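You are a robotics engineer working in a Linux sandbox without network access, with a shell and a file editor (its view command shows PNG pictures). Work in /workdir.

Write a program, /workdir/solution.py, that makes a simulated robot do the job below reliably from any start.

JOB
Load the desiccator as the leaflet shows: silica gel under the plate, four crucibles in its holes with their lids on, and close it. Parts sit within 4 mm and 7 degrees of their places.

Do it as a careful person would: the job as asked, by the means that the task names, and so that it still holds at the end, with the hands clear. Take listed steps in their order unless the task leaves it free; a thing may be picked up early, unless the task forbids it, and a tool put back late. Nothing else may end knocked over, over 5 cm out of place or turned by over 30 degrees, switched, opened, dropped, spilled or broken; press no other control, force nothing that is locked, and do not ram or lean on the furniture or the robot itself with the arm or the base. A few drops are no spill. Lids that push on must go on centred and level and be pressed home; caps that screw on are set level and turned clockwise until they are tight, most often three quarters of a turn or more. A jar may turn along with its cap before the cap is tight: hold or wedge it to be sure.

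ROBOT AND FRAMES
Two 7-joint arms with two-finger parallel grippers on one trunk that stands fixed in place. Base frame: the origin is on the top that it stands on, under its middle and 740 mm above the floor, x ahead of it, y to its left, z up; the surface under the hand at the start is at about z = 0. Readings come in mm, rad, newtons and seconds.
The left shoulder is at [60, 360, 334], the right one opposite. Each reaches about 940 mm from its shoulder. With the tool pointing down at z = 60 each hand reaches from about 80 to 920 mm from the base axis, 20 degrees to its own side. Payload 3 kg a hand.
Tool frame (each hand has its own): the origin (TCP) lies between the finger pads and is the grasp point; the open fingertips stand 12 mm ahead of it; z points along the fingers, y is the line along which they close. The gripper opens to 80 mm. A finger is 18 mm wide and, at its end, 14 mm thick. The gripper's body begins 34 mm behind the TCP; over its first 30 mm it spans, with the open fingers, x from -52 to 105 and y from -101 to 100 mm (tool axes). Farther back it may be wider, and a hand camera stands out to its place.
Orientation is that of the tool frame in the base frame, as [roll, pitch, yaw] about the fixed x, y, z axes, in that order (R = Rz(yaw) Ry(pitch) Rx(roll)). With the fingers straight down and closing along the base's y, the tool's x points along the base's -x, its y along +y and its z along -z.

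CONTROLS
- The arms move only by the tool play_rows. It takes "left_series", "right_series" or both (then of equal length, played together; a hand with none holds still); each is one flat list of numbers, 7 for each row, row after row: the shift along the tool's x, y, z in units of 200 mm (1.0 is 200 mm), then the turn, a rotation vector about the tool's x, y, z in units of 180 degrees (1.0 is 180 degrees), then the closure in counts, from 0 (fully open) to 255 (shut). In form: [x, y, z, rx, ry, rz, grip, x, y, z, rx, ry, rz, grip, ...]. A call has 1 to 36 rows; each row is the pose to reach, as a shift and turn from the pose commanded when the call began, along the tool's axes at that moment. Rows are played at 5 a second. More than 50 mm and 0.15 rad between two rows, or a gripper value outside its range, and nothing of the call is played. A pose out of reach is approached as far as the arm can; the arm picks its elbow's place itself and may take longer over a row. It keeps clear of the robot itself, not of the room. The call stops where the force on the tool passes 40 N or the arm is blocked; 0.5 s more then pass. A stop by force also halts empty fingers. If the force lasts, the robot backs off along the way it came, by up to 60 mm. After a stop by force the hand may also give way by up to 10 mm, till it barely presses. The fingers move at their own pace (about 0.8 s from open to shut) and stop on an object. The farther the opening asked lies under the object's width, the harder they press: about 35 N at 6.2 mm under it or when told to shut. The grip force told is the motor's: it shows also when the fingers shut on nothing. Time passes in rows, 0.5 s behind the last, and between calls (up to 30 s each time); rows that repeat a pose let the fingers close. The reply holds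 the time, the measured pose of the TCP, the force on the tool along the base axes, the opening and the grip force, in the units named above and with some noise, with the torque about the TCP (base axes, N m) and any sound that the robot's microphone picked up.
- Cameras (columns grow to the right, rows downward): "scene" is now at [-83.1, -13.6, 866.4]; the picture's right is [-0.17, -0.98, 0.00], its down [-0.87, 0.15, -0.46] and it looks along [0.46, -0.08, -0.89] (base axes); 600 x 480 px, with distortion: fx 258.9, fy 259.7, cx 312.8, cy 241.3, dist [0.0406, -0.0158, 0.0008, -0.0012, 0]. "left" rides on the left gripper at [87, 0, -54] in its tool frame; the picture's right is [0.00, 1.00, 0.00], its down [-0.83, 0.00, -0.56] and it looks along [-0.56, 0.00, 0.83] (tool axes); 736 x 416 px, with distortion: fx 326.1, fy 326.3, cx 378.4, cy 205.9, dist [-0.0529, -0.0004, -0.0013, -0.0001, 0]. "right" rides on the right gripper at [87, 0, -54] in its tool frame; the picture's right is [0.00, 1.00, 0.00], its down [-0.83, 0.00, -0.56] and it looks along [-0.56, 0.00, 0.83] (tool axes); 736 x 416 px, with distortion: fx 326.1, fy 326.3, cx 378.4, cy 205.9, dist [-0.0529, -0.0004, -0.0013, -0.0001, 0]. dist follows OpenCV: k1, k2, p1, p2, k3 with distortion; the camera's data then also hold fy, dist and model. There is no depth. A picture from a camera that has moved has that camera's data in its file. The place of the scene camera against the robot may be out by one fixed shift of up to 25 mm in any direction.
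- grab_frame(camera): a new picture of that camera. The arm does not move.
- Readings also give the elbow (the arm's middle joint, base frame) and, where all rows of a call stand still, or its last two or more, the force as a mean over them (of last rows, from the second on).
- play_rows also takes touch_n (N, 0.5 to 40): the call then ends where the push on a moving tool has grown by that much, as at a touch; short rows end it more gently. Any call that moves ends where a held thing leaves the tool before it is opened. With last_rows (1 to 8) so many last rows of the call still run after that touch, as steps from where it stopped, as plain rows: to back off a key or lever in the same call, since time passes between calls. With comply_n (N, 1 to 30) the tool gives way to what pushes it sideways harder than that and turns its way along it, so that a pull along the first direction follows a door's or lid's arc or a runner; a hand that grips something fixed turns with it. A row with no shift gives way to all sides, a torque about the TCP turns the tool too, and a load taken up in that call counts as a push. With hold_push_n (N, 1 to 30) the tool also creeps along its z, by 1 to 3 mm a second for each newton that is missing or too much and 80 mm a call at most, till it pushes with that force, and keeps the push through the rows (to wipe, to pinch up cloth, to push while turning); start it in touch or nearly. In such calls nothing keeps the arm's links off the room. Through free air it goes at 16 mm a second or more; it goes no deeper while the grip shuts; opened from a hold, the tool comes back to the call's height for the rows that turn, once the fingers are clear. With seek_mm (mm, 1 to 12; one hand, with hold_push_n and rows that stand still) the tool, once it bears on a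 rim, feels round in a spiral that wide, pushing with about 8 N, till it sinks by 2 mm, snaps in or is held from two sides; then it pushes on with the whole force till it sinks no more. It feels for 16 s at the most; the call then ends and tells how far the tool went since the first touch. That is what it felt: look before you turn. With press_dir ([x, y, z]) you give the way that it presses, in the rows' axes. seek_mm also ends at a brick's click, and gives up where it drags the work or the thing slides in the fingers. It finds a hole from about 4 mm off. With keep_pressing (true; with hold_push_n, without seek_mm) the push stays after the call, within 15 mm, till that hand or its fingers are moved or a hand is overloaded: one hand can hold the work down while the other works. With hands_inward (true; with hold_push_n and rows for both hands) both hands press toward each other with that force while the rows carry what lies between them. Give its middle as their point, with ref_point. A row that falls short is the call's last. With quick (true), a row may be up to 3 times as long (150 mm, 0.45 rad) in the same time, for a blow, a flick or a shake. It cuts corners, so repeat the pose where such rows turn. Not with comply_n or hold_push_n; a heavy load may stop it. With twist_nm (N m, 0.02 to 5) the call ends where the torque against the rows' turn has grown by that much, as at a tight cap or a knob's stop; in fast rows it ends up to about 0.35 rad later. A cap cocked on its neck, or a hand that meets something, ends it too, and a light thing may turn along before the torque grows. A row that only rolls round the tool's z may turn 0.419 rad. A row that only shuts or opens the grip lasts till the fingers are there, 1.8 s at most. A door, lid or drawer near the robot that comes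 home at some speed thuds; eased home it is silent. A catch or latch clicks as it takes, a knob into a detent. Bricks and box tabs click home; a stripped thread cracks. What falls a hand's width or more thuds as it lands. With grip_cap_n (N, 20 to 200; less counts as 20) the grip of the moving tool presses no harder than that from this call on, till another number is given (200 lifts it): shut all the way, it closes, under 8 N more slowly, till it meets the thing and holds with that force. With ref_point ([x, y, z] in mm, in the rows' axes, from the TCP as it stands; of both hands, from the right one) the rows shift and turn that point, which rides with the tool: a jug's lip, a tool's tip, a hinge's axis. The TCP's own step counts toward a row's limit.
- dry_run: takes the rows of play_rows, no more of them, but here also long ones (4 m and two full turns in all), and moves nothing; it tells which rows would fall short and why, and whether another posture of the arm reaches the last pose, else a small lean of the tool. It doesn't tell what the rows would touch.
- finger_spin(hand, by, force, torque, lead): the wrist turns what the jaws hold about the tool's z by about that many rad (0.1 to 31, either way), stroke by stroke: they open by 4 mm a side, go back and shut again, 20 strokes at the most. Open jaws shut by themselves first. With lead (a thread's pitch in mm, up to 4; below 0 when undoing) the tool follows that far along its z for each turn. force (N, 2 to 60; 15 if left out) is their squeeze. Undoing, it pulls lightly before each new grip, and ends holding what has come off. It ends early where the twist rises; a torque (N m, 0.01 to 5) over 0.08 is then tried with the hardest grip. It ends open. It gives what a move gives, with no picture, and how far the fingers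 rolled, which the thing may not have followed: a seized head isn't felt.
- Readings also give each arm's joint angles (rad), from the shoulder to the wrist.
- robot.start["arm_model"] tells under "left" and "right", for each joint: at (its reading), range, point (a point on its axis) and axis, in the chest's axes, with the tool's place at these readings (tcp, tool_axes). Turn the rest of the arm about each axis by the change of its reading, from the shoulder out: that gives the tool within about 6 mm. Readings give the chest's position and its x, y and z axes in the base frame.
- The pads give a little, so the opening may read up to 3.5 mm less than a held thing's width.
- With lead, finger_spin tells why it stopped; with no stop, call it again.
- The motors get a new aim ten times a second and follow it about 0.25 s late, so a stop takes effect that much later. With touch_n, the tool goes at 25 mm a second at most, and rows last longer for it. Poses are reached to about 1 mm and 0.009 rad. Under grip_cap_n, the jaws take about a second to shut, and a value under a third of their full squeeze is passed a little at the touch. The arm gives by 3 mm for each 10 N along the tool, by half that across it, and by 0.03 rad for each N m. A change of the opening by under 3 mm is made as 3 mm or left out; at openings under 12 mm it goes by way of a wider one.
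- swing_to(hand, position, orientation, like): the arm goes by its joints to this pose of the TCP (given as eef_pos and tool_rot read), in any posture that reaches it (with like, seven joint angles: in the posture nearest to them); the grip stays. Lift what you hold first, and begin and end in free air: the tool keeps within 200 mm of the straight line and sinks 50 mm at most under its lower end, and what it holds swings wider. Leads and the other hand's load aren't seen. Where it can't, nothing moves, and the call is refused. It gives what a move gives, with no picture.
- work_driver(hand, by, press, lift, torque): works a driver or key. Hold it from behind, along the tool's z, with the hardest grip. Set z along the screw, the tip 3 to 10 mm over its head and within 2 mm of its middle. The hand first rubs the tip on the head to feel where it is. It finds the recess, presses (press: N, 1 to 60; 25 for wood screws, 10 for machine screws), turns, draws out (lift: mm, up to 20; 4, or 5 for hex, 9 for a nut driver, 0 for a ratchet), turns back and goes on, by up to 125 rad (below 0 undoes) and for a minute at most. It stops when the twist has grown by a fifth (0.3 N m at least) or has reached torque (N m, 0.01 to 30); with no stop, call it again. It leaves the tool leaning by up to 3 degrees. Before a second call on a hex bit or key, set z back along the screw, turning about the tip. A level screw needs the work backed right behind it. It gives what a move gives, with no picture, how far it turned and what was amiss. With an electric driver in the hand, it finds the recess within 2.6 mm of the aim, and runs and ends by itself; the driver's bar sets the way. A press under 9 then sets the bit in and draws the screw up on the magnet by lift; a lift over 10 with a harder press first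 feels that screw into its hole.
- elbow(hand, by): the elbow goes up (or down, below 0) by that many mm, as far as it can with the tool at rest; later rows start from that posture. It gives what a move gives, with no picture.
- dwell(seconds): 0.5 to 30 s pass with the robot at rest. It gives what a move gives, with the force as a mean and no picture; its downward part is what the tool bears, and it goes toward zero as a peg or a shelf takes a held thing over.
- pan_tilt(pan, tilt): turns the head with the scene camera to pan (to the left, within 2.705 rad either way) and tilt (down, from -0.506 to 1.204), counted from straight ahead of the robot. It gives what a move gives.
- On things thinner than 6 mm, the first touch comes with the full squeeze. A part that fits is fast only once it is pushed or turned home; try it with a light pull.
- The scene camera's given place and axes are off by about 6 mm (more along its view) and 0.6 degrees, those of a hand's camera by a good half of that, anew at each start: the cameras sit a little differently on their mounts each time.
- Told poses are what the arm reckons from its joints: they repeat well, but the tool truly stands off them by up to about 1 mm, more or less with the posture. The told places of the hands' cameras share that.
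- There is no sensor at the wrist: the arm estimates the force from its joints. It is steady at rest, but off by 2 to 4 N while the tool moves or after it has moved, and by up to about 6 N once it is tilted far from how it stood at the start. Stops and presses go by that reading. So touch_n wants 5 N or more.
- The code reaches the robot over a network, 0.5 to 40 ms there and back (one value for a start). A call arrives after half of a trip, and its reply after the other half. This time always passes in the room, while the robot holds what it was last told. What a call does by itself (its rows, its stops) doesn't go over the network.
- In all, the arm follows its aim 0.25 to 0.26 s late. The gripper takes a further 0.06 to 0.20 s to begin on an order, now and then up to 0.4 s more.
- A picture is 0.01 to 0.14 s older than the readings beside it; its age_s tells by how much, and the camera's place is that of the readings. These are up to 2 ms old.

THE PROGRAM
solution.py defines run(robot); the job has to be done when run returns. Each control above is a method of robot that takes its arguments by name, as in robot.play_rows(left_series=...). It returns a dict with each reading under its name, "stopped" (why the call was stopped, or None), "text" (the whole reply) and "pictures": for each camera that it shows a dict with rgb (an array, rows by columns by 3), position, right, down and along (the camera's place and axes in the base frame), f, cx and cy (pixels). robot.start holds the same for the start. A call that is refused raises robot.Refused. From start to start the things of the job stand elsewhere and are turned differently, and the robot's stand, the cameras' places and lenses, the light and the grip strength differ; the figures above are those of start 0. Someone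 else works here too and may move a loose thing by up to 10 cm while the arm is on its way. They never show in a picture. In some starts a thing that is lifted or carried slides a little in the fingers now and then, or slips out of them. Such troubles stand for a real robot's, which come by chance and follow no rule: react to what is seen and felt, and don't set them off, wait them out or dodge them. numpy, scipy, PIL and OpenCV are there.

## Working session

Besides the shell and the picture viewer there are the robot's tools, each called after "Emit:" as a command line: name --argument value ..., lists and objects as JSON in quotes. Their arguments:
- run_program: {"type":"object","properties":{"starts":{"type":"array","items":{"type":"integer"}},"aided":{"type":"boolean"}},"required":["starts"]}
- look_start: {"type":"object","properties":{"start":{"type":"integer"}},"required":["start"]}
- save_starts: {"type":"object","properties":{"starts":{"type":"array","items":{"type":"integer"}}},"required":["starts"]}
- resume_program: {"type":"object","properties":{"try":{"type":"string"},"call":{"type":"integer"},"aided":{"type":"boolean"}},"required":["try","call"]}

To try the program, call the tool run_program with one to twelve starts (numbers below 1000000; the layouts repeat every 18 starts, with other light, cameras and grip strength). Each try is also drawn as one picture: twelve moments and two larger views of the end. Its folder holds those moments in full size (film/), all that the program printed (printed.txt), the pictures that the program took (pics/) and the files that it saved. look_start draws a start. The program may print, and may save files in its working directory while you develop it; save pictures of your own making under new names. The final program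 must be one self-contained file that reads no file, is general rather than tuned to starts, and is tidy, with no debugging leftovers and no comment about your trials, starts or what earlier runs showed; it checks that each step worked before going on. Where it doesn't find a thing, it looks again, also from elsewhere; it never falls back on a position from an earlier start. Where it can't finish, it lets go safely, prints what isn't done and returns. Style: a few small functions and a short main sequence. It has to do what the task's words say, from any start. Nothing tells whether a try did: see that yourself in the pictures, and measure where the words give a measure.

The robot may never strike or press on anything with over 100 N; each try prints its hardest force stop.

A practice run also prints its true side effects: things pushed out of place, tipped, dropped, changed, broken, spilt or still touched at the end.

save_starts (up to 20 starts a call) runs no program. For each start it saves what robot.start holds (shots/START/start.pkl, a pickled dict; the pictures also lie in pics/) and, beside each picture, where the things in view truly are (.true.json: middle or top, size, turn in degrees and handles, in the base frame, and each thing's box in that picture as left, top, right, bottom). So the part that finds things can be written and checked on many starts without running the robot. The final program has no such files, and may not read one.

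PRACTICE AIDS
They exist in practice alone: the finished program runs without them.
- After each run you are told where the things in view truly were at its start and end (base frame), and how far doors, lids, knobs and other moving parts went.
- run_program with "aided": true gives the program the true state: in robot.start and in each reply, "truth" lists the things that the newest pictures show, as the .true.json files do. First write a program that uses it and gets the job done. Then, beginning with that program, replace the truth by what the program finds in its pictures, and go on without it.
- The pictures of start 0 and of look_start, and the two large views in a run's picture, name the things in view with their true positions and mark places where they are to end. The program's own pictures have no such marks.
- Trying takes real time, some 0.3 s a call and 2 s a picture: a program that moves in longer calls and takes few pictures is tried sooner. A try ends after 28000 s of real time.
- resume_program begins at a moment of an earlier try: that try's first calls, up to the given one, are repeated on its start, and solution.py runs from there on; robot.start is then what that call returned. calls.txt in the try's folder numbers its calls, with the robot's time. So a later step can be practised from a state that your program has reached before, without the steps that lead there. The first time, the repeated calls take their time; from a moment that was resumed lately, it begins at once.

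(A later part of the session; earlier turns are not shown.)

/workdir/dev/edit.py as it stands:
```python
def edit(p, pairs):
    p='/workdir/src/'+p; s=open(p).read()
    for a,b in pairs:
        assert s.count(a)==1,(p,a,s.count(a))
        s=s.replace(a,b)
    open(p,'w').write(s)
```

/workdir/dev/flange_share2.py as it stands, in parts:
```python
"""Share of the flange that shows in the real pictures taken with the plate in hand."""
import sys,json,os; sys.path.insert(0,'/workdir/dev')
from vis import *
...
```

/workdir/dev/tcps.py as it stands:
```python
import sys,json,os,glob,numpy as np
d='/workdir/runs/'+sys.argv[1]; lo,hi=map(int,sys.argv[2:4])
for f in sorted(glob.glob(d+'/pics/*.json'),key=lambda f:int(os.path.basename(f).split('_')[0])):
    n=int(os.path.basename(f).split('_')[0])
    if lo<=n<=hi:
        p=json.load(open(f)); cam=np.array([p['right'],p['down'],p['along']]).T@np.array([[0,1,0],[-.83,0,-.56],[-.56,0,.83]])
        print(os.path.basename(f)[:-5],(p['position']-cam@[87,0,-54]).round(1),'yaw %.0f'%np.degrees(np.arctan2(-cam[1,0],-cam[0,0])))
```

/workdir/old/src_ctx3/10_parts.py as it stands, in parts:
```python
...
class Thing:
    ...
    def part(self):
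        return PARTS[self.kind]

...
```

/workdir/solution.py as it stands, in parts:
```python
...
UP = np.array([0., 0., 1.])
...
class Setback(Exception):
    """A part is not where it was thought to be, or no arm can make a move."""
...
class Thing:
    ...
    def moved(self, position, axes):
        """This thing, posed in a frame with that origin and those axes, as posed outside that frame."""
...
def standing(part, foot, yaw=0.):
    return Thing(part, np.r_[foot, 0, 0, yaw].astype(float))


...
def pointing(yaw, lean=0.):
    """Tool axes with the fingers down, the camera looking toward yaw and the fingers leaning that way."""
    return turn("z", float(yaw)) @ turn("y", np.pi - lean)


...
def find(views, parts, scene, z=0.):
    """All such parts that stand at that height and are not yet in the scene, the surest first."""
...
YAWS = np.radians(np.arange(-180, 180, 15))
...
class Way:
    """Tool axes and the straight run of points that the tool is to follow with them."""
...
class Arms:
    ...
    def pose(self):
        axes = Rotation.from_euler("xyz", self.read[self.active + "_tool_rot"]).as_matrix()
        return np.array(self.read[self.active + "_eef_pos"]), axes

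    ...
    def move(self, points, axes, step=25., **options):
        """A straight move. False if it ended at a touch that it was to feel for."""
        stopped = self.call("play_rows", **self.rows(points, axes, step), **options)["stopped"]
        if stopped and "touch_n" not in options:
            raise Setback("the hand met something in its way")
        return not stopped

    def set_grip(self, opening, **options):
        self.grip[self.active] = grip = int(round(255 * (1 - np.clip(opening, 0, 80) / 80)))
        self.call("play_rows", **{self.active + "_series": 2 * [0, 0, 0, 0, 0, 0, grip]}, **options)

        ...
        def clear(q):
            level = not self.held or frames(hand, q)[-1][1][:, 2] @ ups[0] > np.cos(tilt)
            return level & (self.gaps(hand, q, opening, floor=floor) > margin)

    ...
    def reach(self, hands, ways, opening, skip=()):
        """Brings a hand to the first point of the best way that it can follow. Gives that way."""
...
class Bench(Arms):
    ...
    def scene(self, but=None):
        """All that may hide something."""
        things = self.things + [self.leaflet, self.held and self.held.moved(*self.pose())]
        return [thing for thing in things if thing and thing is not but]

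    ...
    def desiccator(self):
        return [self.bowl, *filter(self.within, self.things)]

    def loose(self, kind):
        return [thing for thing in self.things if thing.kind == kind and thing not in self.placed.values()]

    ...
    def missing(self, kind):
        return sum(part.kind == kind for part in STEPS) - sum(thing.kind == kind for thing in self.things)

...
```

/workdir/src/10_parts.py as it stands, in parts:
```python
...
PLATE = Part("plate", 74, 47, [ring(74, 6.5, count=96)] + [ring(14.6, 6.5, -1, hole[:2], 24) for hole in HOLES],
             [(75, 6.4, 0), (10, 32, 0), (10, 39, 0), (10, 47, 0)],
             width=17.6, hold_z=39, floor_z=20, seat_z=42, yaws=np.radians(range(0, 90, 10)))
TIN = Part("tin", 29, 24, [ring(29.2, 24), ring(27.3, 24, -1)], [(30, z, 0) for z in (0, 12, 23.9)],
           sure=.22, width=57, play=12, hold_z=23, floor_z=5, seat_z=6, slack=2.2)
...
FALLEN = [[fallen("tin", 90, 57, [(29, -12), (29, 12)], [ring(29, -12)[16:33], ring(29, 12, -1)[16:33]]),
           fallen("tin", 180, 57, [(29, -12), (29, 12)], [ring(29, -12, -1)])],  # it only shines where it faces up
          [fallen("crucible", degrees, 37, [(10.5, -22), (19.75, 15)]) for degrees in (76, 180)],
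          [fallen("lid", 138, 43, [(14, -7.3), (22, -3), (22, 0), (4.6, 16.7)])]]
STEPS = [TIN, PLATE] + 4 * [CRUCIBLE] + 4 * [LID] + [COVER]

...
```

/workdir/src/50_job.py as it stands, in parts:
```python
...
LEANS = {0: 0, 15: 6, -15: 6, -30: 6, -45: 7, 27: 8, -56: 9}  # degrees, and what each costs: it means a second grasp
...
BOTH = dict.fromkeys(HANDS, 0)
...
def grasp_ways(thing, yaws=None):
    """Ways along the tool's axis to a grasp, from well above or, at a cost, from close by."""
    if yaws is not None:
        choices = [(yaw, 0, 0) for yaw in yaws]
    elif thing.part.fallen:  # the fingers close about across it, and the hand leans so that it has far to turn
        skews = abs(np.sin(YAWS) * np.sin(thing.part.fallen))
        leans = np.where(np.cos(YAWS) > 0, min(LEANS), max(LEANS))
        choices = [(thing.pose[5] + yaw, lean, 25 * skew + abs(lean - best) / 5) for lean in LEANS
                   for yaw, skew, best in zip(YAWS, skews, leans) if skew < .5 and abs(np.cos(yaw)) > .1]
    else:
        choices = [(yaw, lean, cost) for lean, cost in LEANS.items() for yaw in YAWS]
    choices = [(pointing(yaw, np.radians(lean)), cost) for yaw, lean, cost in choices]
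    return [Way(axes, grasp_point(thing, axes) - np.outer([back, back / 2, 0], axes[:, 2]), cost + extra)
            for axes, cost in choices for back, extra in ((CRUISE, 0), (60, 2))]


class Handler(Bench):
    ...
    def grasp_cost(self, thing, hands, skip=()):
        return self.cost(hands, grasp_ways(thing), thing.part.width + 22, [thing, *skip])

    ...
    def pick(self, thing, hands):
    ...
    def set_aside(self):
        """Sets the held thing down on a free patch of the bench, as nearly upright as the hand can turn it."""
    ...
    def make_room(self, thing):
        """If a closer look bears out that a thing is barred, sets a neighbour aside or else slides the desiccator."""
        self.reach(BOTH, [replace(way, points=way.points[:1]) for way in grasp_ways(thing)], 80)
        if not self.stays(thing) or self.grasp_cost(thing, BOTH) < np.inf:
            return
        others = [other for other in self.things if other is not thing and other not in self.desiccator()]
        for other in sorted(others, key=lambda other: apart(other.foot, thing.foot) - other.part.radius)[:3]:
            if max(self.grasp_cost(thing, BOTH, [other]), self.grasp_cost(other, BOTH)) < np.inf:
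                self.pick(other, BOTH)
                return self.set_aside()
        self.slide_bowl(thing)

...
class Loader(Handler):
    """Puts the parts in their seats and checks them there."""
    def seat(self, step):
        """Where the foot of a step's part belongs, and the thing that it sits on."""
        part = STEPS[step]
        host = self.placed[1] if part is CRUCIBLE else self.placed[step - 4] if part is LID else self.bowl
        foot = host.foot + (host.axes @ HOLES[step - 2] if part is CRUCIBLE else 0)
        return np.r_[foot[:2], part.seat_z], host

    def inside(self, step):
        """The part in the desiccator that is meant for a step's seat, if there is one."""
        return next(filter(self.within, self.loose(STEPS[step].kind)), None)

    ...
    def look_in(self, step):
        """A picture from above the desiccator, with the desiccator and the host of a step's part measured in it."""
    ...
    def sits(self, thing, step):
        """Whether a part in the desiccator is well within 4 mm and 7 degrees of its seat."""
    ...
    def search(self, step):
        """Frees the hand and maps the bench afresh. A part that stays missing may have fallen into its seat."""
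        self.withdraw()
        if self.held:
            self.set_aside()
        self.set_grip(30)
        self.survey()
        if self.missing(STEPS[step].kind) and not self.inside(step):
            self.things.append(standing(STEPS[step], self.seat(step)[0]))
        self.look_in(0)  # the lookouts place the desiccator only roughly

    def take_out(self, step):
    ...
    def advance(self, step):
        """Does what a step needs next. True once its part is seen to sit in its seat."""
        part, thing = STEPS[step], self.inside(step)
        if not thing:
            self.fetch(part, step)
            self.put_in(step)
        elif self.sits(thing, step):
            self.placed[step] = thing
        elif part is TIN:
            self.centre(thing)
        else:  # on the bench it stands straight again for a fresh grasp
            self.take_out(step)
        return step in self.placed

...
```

View /workdir/runs/051_start3009/film.png

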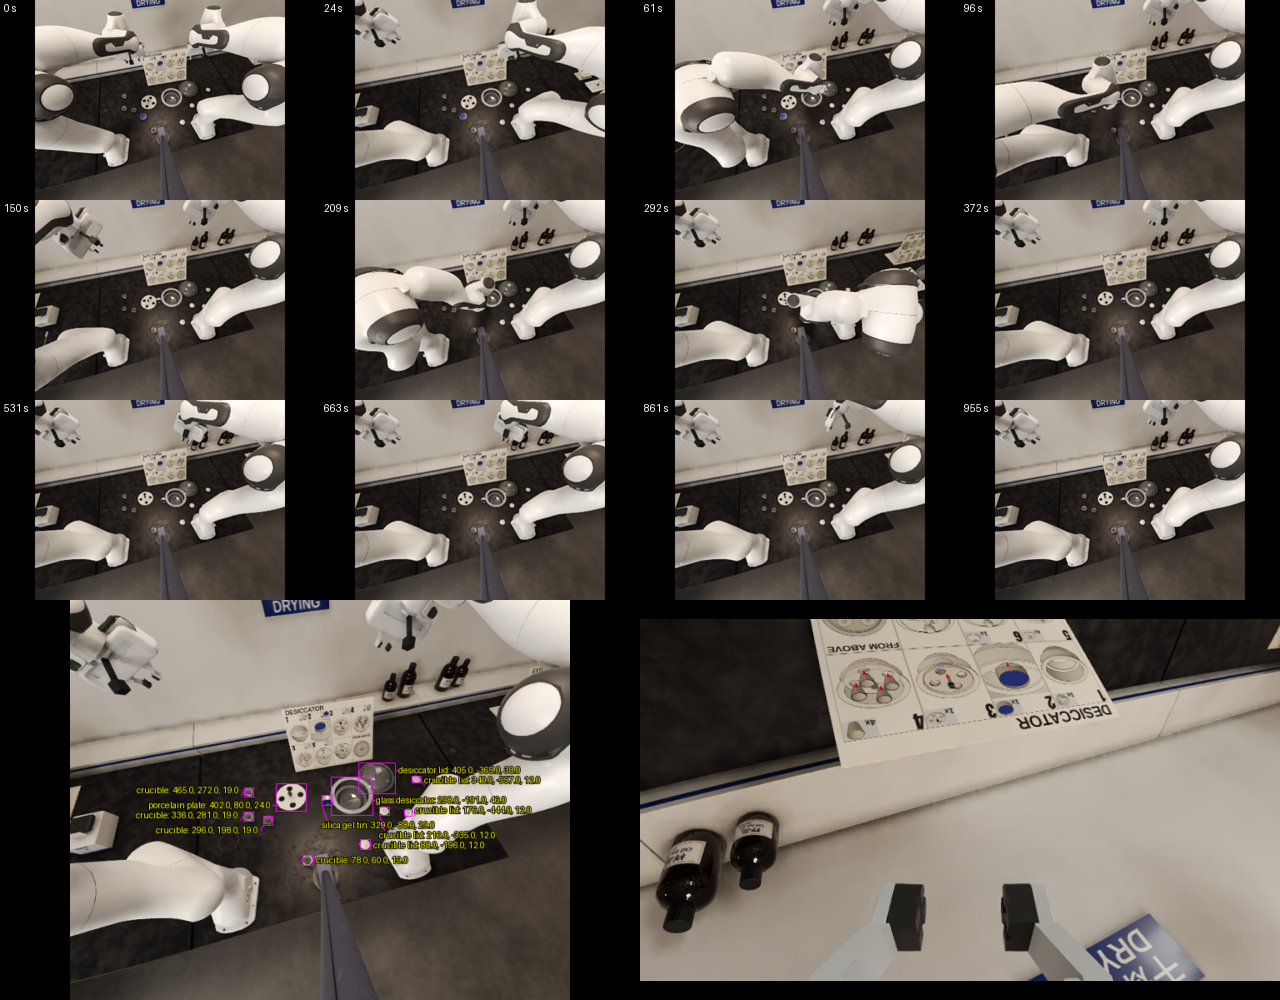

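```bash
cd /workdir && sed -n 52,72p runs/051_start3009/calls.txt; cat runs/051_start3009/printed.txt; python - <<'EOF'
import cv2,numpy as np
d='/workdir/runs/051_start3009/pics/'
names=['069_left','154_left','161_left','184_left','210_right','226_right','257_left','262_left','609_left']
ims=[]
for n in names:
    im=cv2.resize(cv2.imread(d+n+'.png'),(552,312)); cv2.putText(im,n,(4,14),0,.5,(0,255,255),1); ims.append(im)
cv2.imwrite('/tmp/a.png',np.vstack([np.hstack(ims[i:i+3]) for i in (0,3,6)]))
EOF
```

```text
52 79.6 s swing_to
53 81.7 s swing_to
54 81.7 s dry_run
55 83.2 s play_rows
56 83.2 s grab_frame
57 84.2 s play_rows
58 84.2 s grab_frame
59 85.9 s play_rows
60 87.8 s play_rows
61 88.9 s play_rows
62 91.2 s swing_to
63 93.6 s swing_to
64 95.0 s swing_to
65 96.3 s play_rows
66 98.2 s swing_to
67 98.2 s dry_run
68 98.2 s grab_frame
69 100.2 s swing_to
70 102.2 s swing_to
71 102.2 s dry_run
72 102.2 s grab_frame
Stopped: no arm gets at the tin. Not in place: tin, plate, crucible, crucible, crucible, crucible, lid, lid, lid, lid, cover.
```

View /tmp/a.png

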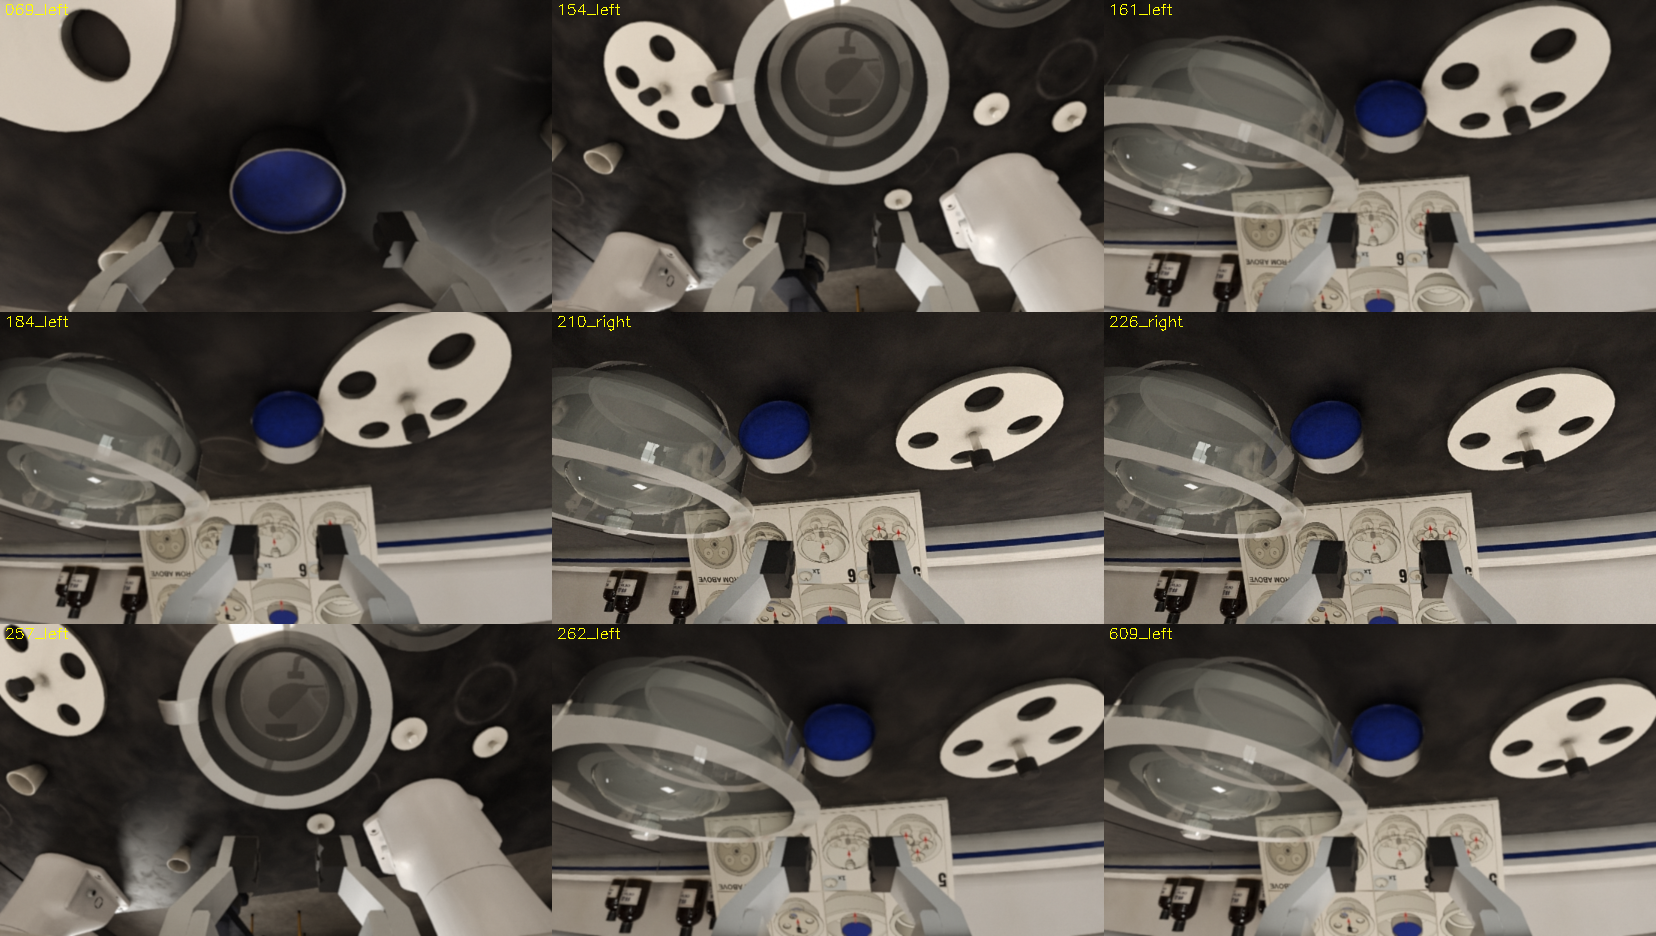

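```bash
cd /workdir && python dev/tcps.py 051_start3015 40 170; echo; python dev/tcps.py 051_start3016 60 260 | awk '$0 !~ / (399|400)\.[0-9 ]*\]/'; python - <<'EOF'
import cv2,numpy as np,glob,os
def pics(d,lo,hi):
    f=[(int(os.path.basename(x).split('_')[0]),x) for x in glob.glob('/workdir/runs/'+d+'/pics/*.png')]
    return [x for n,x in sorted(f) if lo<=n<=hi]
names=pics('051_start3015',58,125)[:8]+pics('051_start3016',76,112)[:8]
ims=[]
for n in names:
    im=cv2.resize(cv2.imread(n),(460,260)); cv2.putText(im,n.split('start')[1].replace('/pics/',' '),(4,14),0,.5,(0,255,255),1); ims.append(im)
ims+= [0*ims[0]]*(-len(ims)%4)
cv2.imwrite('/tmp/a.png',np.vstack([np.hstack(ims[i:i+4]) for i in range(0,len(ims),4)]))
EOF
```

```text
041_right [413.  -64.7 234.5] yaw 86
045_right [413.6 -65.8 234.5] yaw -28
052_left [409.5 -65.6 235.2] yaw 150
056_left [410.  -66.3 234.7] yaw -95
060_left [411.  -65.5 234.6] yaw 20
070_left [ 95.2 -96.2 146. ] yaw 105
072_left [ 93.  -96.5  53.4] yaw 105
080_left [410.6 -64.8 235.1] yaw 165
083_left [405.4  -3.3 235.4] yaw 135
091_left [405.2  -3.7 234.4] yaw 135
100_left [451.3 195.6 145.1] yaw 75
102_left [439.6 154.6  70.4] yaw 75
110_left [598.  362.2 141.6] yaw 150
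127_left [599.9 360.5 162.5] yaw 165
129_left [600.  360.6  76.1] yaw 165
140_left [406.   -3.9 235.3] yaw 4
148_left [406.3  -4.3 235.9] yaw 4
156_right [329.7 287.5 154.3] yaw 165
158_right [329.  287.6  65.9] yaw 165
165_right [406.1  -4.6 235. ] yaw 134

060_left [338.4 -97.6 233.8] yaw 9
068_right [195.   65.4 145.4] yaw 165
070_right [194.3  65.   53.6] yaw 165
079_right [175.  104.8 146. ] yaw -15
089_right [161.7 127.7 145.8] yaw -90
091_right [161.1 128.3  52.6] yaw -90
098_right [ 339.1 -102.7  235.1] yaw 165
208_right [ 339.6 -103.2  234.6] yaw 165
209_right [ 339.7 -103.1  234.7] yaw 165
213_right [394.8 129.3 161.3] yaw 165
215_right [393.8 129.4  76.1] yaw 165
223_right [ 340.1 -102.5  234.9] yaw 76
230_right [ 340.1 -101.7  234.1] yaw 76
234_right [138.5 185.3 154. ] yaw 165
237_right [138.2 184.1  66.7] yaw 165
243_right [ 339.4 -102.8  235. ] yaw 136
251_right [ 338.9 -102.7  234.8] yaw 136
255_right [520.3 141.5 154.5] yaw 165
257_right [518.9 141.   65.7] yaw 165
```

View /tmp/a.png

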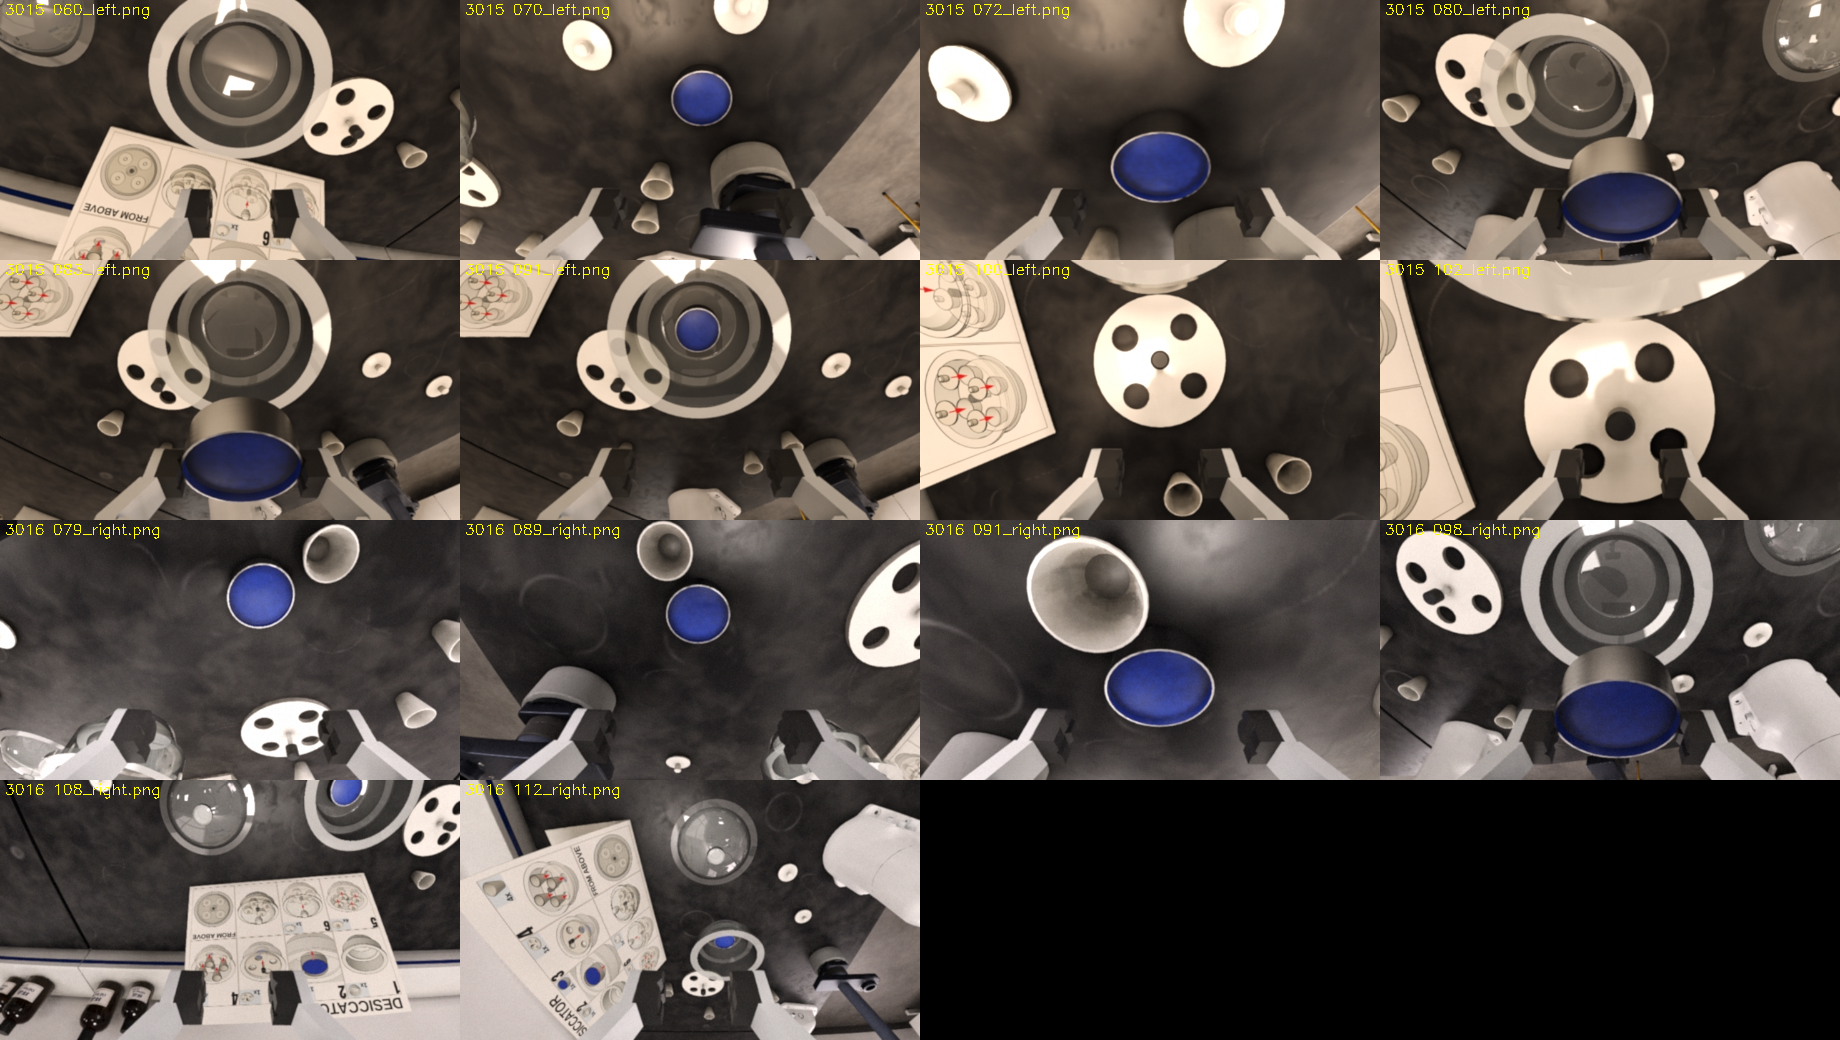

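```bash
cd /workdir && sed -n 78,92p runs/051_start3016/calls.txt; cat dev/probe_tip.py; sed -n 120,135p runs/051_start3009/calls.txt; grep -n grab runs/051_start3009/calls.txt | sed -n 26,45p | tr '\n' ';'
```

```text
78 113.1 s play_rows
79 114.9 s play_rows
80 117.2 s swing_to
81 117.2 s dry_run
82 117.2 s grab_frame
83 119.2 s play_rows
84 119.8 s play_rows
85 120.7 s play_rows
86 122.1 s play_rows
87 124.4 s swing_to
88 126.7 s swing_to
89 126.7 s dry_run
90 126.8 s grab_frame
91 128.8 s swing_to
92 130.8 s swing_to

_survey = Loader.survey
def _tip(A, thing, height, lean):
    keep = dict(LEANS); LEANS.clear(); LEANS[27] = 0
    try:
        if A.grasp_cost(thing, BOTH) == np.inf: return
        A.pick(thing, BOTH)
    finally: LEANS.clear(); LEANS.update(keep)
    spots = np.array([(x, y, 0.) for x in range(200, 640, 40) for y in range(-400, 401, 40)])
    room = np.minimum(A.room_gaps(spots + 20 * UP), post_gaps(spots, KEEP_OUT) - 40)
    ways = [Way(pointing(yaw, np.radians(lean)), spots[i] + np.outer([height + 70, height], UP), np.maximum(120 - room[i], 0) / 10, spots[i]) for i in np.argsort(-room)[:25] for yaw in YAWS[::3]]
    way = A.reach({A.active: 0}, ways, 80)
    A.move(way.points[1], way.axes)
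    held = A.held; A.held = None; A.set_grip(80); A.things.append(standing(dataclasses.replace(held.part, radius=45), way.note)); A.withdraw()
import dataclasses
def _probe(A):
    _survey(A)
    if hasattr(A, 'probing'): return
    A.probing = 1
    for kind, height, lean in TIPS:
        with suppress(Stuck, Lost): _tip(A, min([t for t in A.loose(kind) if t.part.radius < 40], key=lambda t: A.grasp_cost(t, BOTH)), height, lean)
    _survey(A)
    if STOP: raise Stuck('probe done')
Loader.survey = _probe
120 163.3 s swing_to
121 164.9 s swing_to
122 166.5 s swing_to
123 168.2 s swing_to
124 168.2 s dry_run
125 168.2 s grab_frame
126 198.1 s swing_to
127 199.8 s swing_to
128 201.4 s swing_to
129 203.0 s swing_to
130 203.0 s dry_run
131 203.0 s grab_frame
132 206.7 s swing_to
133 208.7 s swing_to
134 210.8 s swing_to
135 212.7 s swing_to
113:113 153.2 s grab_frame;119:119 161.6 s grab_frame;125:125 168.2 s grab_frame;131:131 203.0 s grab_frame;137:137 212.7 s grab_frame;144:144 228.1 s grab_frame;151:151 239.4 s grab_frame;157:157 249.2 s grab_frame;163:163 259.3 s grab_frame;165:165 260.6 s grab_frame;171:171 267.1 s grab_frame;181:181 282.2 s grab_frame;184:184 284.7 s grab_frame;187:187 287.1 s grab_frame;190:190 289.5 s grab_frame;193:193 291.9 s grab_frame;196:196 294.3 s grab_frame;201:201 299.1 s grab_frame;205:205 303.0 s grab_frame;208:208 305.5 s grab_frame;
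```

```bash
cd /workdir && python - <<'EOF'
import sys; sys.path.insert(0,'/workdir/dev')
from edit import edit
edit('10_parts.py',[("""STEPS = [TIN, PLATE]""","""WHEEL = replace(FALLEN[0][0], width=23, hold_z=52)  # a tin on its side, as it is pinched by the top of its faces
STEPS = [TIN, PLATE]""")])
edit('50_job.py',[]) 
EOF
grep -n "def grasp_ways\|def make_room\|def search\|def advance" src/*.py
```

```text
src/50_job.py:17:def grasp_ways(thing, yaws=None):
src/50_job.py:156:    def make_room(self, thing):
src/50_job.py:320:    def search(self, step):
src/50_job.py:339:    def advance(self, step):
```

```bash
cd /workdir && python - <<'EOF'
import sys; sys.path.insert(0,'/workdir/dev')
from edit import edit
edit('50_job.py',[("""    if yaws is not None:
        choices = [(yaw, 0, 0) for yaw in yaws]
""","""    if thing.part is WHEEL:
        choices = [(thing.pose[5] + side * np.pi / 2, lean, cost) for lean, cost in LEANS.items() for side in (1, -1)]
    elif yaws is not None:
        choices = [(yaw, 0, 0) for yaw in yaws]
"""),
("""        self.reach(BOTH, [replace(way, points=way.points[:1]) for way in grasp_ways(thing)], 80)
""","""        if thing.part is FALLEN[0][0]:  # a tin that has rolled up to something still has its faces free
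            thing.part = WHEEL
            return
        self.reach(BOTH, [replace(way, points=way.points[:1]) for way in grasp_ways(thing)], 80)
"""),
("""        elif self.sits(thing, step):
            self.placed[step] = thing
        elif part is TIN:
""","""        elif thing.part is part and self.sits(thing, step):
            self.placed[step] = thing
        elif thing.part is TIN:
"""),
("""        if self.missing(STEPS[step].kind) and not self.inside(step):
            self.things.append(standing(STEPS[step], self.seat(step)[0]))
        self.look_in(0)  # the lookouts place the desiccator only roughly
""","""        view = self.look_in(0)  # the lookouts place the desiccator only roughly
        if self.missing("tin"):
            self.things += list(filter(self.within, find([view], [TIN, WHEEL], self.scene(), TIN.seat_z)))[:1]
        if self.missing(STEPS[step].kind) and not self.inside(step):
            self.things.append(standing(STEPS[step], self.seat(step)[0]))
""")])
EOF
cat > dev/probe_wheel0.py <<'EOF'


# ======== development only: no sliding at the outset, stop after the tin
Loader.clear_ways = lambda self: None
_advance = Loader.advance
def _stop_after_tin(self, step):
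    if step: raise Loader_done
    return _advance(self, step)
class Loader_done(BaseException): pass
Loader.advance = _stop_after_tin
_whole = run
def run(robot):
    with suppress(Loader_done): _whole(robot)
EOF
cat > dev/probe_wheel.py <<'EOF'


# ======== development only: the tin is first put on its side, in the desiccator or close to something
_fetch = Loader.fetch
def _tip_first(A, part, step):
    if hasattr(A, 'tipped'): return _fetch(A, part, step)
    A.tipped = True
    random = np.random.default_rng(int(abs(A.robot.start['left_eef_pos'][0]) * 10))
    tin = A.loose('tin')[0]
    keep = dict(LEANS); LEANS.clear(); LEANS[-56] = 0
    try: ok = A.grasp_cost(tin, BOTH) < np.inf
    finally: LEANS.clear(); LEANS.update(keep)
    if not ok: A.pick(tin, BOTH); A.set_aside(); tin = A.loose('tin')[0]
    LEANS.clear(); LEANS[-56] = 0
    try: A.pick(tin, BOTH)
    finally: LEANS.clear(); LEANS.update(keep)
    ways = []
    for yaw in YAWS:
        axes = pointing(yaw, np.radians(27))
        middle = A.held.moved(0, axes); middle = middle.foot + 12 * middle.axes[:, 2]
        if WHERE == 'inside':
            spot = A.bowl.foot + np.r_[random.uniform(-14, 14, 2), 0]
            ways.append(Way(axes, spot - middle + np.outer([220, 150, 92], UP), random.uniform(0, 4)))
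        else:
            for host in [t for t in A.things if t.kind in WHERE]:
                for side in (1, -1):  # it would roll toward the host
                    spot = host.foot + side * (host.part.radius + 52) * axes[:, 1]
                    ways.append(Way(axes, spot - middle + np.outer([150, 100, 33], UP), random.uniform(0, 4), -side * axes[:, 1]))
    way = A.reach({A.active: 0}, ways, 70, A.desiccator() if WHERE == 'inside' else [t for t in A.things if t.kind in WHERE and t.kind != 'bowl'])
    A.move(way.points[1:], way.axes)
    A.held = None; A.set_grip(72)
    A.move(A.pose()[0] + 130 * UP, way.axes)
    raise Setback('injected')
Loader.fetch = _tip_first
EOF
cat src/*.py dev/probe_wheel0.py dev/trace.py > solution.py && python -c "import solution"; sed -n 176,186p runs/051_start3009/calls.txt
```

```text
176 276.9 s swing_to
177 278.7 s swing_to
178 280.5 s swing_to
179 282.2 s swing_to
180 282.2 s dry_run
181 282.2 s grab_frame
182 284.7 s swing_to
183 284.7 s dry_run
184 284.7 s grab_frame
185 287.1 s swing_to
186 287.1 s dry_run
```

Emit:
resume_program --try "051_start3009" --call 181 --aided true

```text
start 3009: the program ran to its end; ended at 605 s after 228 calls; force stops 0; side effects: none; picture: runs/053_start3009/film.png
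truly, at the start (base frame, mm): glass desiccator middle [309.0, -156.0, 46.0], turned 91.0 degrees; silica gel tin middle [219.0, 127.0, 12.0], turned -174.0 degrees; porcelain plate middle [355.0, 56.0, 24.0], turned -167.0 degrees; crucible middle [296.0, 198.0, 19.0], turned -84.0 degrees; crucible lid middle [340.0, -557.0, 12.0], turned 119.0 degrees; crucible middle [465.0, 272.0, 19.0], turned -160.0 degrees; crucible lid middle [216.0, -335.0, 12.0], turned 54.0 degrees; crucible middle [336.0, 281.0, 19.0], turned -144.0 degrees; crucible lid middle [88.0, -196.0, 12.0], turned -59.0 degrees; crucible middle [78.0, 60.0, 19.0], turned 132.0 degrees; desiccator lid middle [405.0, -365.0, 38.0], turned 90.0 degrees; leaflet middle [628.0, -182.0, 133.0], turned -93.0 degrees
truly, at the end (base frame, mm): glass desiccator middle [297.0, -193.0, 46.0], turned 88.0 degrees; silica gel tin middle [297.0, -194.0, 18.0], turned -163.0 degrees; porcelain plate middle [402.0, 80.0, 24.0], turned -135.0 degrees; crucible middle [296.0, 198.0, 19.0], turned -84.0 degrees; crucible lid middle [340.0, -557.0, 12.0], turned 119.0 degrees; crucible middle [442.0, -80.0, 19.0], turned -89.0 degrees; crucible lid middle [216.0, -335.0, 12.0], turned 54.0 degrees; crucible middle [336.0, 281.0, 19.0], turned -144.0 degrees; crucible lid middle [88.0, -196.0, 12.0], turned -59.0 degrees; crucible middle [78.0, 60.0, 19.0], turned 132.0 degrees; crucible lid middle [176.0, -444.0, 12.0], turned 47.0 degrees; desiccator lid middle [405.0, -365.0, 38.0], turned 90.0 degrees; leaflet middle [628.0, -182.0, 133.0], turned -93.0 degrees
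```

Emit:
resume_program --try "051_start3009" --call 66 --aided true

```text
start 3009: the program ran to its end; ended at 328 s after 169 calls; force stops 0; side effects: none; picture: runs/054_start3009/film.png
truly, at the start (base frame, mm): glass desiccator middle [309.0, -156.0, 46.0], turned 91.0 degrees; silica gel tin middle [219.0, 127.0, 12.0], turned -174.0 degrees; porcelain plate middle [355.0, 56.0, 24.0], turned -167.0 degrees; crucible middle [296.0, 198.0, 19.0], turned -84.0 degrees; crucible lid middle [340.0, -557.0, 12.0], turned 119.0 degrees; crucible middle [465.0, 272.0, 19.0], turned -160.0 degrees; crucible lid middle [216.0, -335.0, 12.0], turned 54.0 degrees; crucible middle [336.0, 281.0, 19.0], turned -144.0 degrees; crucible lid middle [88.0, -196.0, 12.0], turned -59.0 degrees; crucible middle [78.0, 60.0, 19.0], turned 132.0 degrees; desiccator lid middle [405.0, -365.0, 38.0], turned 90.0 degrees; leaflet middle [628.0, -182.0, 133.0], turned -93.0 degrees
truly, at the end (base frame, mm): glass desiccator middle [306.0, -159.0, 46.0], turned 93.0 degrees; silica gel tin middle [307.0, -158.0, 18.0], turned 38.0 degrees; porcelain plate middle [355.0, 56.0, 24.0], turned -167.0 degrees; crucible middle [296.0, 198.0, 19.0], turned -84.0 degrees; crucible lid middle [340.0, -557.0, 12.0], turned 119.0 degrees; crucible middle [465.0, 272.0, 19.0], turned -160.0 degrees; crucible lid middle [216.0, -335.0, 12.0], turned 54.0 degrees; crucible middle [336.0, 281.0, 19.0], turned -144.0 degrees; crucible lid middle [88.0, -196.0, 12.0], turned -59.0 degrees; crucible middle [78.0, 60.0, 19.0], turned 132.0 degrees; crucible lid middle [176.0, -444.0, 12.0], turned 47.0 degrees; desiccator lid middle [405.0, -365.0, 38.0],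 turned 90.0 degrees; leaflet middle [628.0, -182.0, 133.0], turned -93.0 degrees
```

```bash
cd /workdir && cat runs/053_start3009/out.txt runs/054_start3009/out.txt | cut -c1-220; (cat src/*.py dev/probe_wheel0.py dev/probe_wheel.py; echo "WHERE = 'inside'"; cat dev/trace.py) > solution.py && python -c "import solution"
```

```text
mounts [-1.1  4.6 -5.8 -0.3 -0.3  0.3] [ 1.9 -1.5 -3.   0.1  0.1  0.1]
survey t347 12 pic 11 call 53 ti(327,-88) FALLEN90 yaw 168 [('silica gel tin', [329.0, -88.0, 29.0], 90, 78.0)]
!! made room tin [327.6 -88.8   0. ]
pick tin/90 [327.4 -88.4   0. ] l lean 15 w22.4 t373
   lower tin dz -0.8  held [11.6 -0.4 55.3] [-15.8  -0.5] (array([ 0.3, -1.3,  1.9]), 90)
survey t411 12 pic 20 call 96 ti(553,152) FALLEN90 yaw -31 [('silica gel tin', [554.0, 153.0, 29.0], 90, -120.0)]
pick tin/90 [554.8 152.5   0. ] l lean 15 w57.0 t446
   lower tin dz 0.9  held [ 9.7 -1.  35. ] [-18.6   1.1] (array([ 2. , -0.1,  5.4]), 24)
survey t490 12 pic 29 call 148  []
pick tin [564.5 163.9   0. ] l lean 0 w56.3 t519
   lower tin dz 28.5  held [ 0.5  0.1 27.1] [0.5 0.2] (array([ 0.4, -0.1, -0.2]), 1)
!! no sits 0 tin [-2.7 -1.8  0. ] tilt 0 true [-2. -2.] 0 pic 34
pick crucible [465.  271.1   0. ] l lean 0 w37.8 t556
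   lower crucible dz 1.1 touch held [-1.5 -0.1 34.6] [ 1.1 -0.2] (array([-0.2,  0.3,  0.4]), 0)
   lower crucible dz 1.2  held [-1.7 -0.1 34.3] [ 1.3 -0.1] (array([-0.2,  0.1,  0.7]), 0)
   lower crucible dz 1.5  held [-1.8 -0.1 34.4] [ 1.3 -0.1] (array([-1.1,  0.2,  0.1]), 0)
   lower crucible dz 0.7  held [-1.1  3.1 34.3] [ 1.1 -4.3] (array([-0.5, -1.1,  0.3]), 5)
!! centred [-0.3 -0.7  6. ]
   sits 0 tin [-0.3 -0.7  0. ] tilt 0 true [ 0. -1.] 0 pic 42
END placed 1 t605 real 284 cpu 44 {'play_rows': 81, 'swing_to': 133, 'dry_run': 2, 'pic': 25} pics 43
mounts [-1.   4.8 -5.6 -0.2 -0.3  0.3] [ 2.1 -1.5 -3.   0.1  0.   0.1]
survey t160 12 pic 11 call 52 ti(337,-43) FALLEN90 yaw 167 [('silica gel tin', [339.0, -43.0, 29.0], 90, -103.0)]
!! made room tin [337.6 -43.1   0. ]
pick tin/90 [337.9 -43.8   0. ] l lean 0 w22.4 t184
!! miss lower tin dz 2.8 touch held [-0.3 -0.1 54.9] [-0.1 -0.1] (array([-2.3, -3.3, -1.8]), 90)
survey t223 12 pic 20 call 97 ti(501,168) FALLEN90 yaw 240 [('silica gel tin', [503.0, 170.0, 29.0], 90, -30.0)]
pick tin/90 [502.2 169.4   0. ] l lean -0 w56.8 t251
   lower tin dz -0.2  held [-7.1 -1.3 34.5] [3.  1.3] (array([-3.1, -2.1,  3.3]), 34)
survey t286 12 pic 29 call 143  []
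pick tin [530.4 166.3   0. ] l lean 0 w56.8 t314
   lower tin dz 29.4  held [ 0.3  0.2 26.3] [0.5 0.1] (array([-0.5,  0.4, -0.5]), 0)
   sits 0 tin [0.6 0.6 0. ] tilt 0 true [1. 1.] 0 pic 33
END placed 1 t328 real 197 cpu 32 {'play_rows': 39, 'swing_to': 104, 'dry_run': 2, 'pic': 20} pics 34
```

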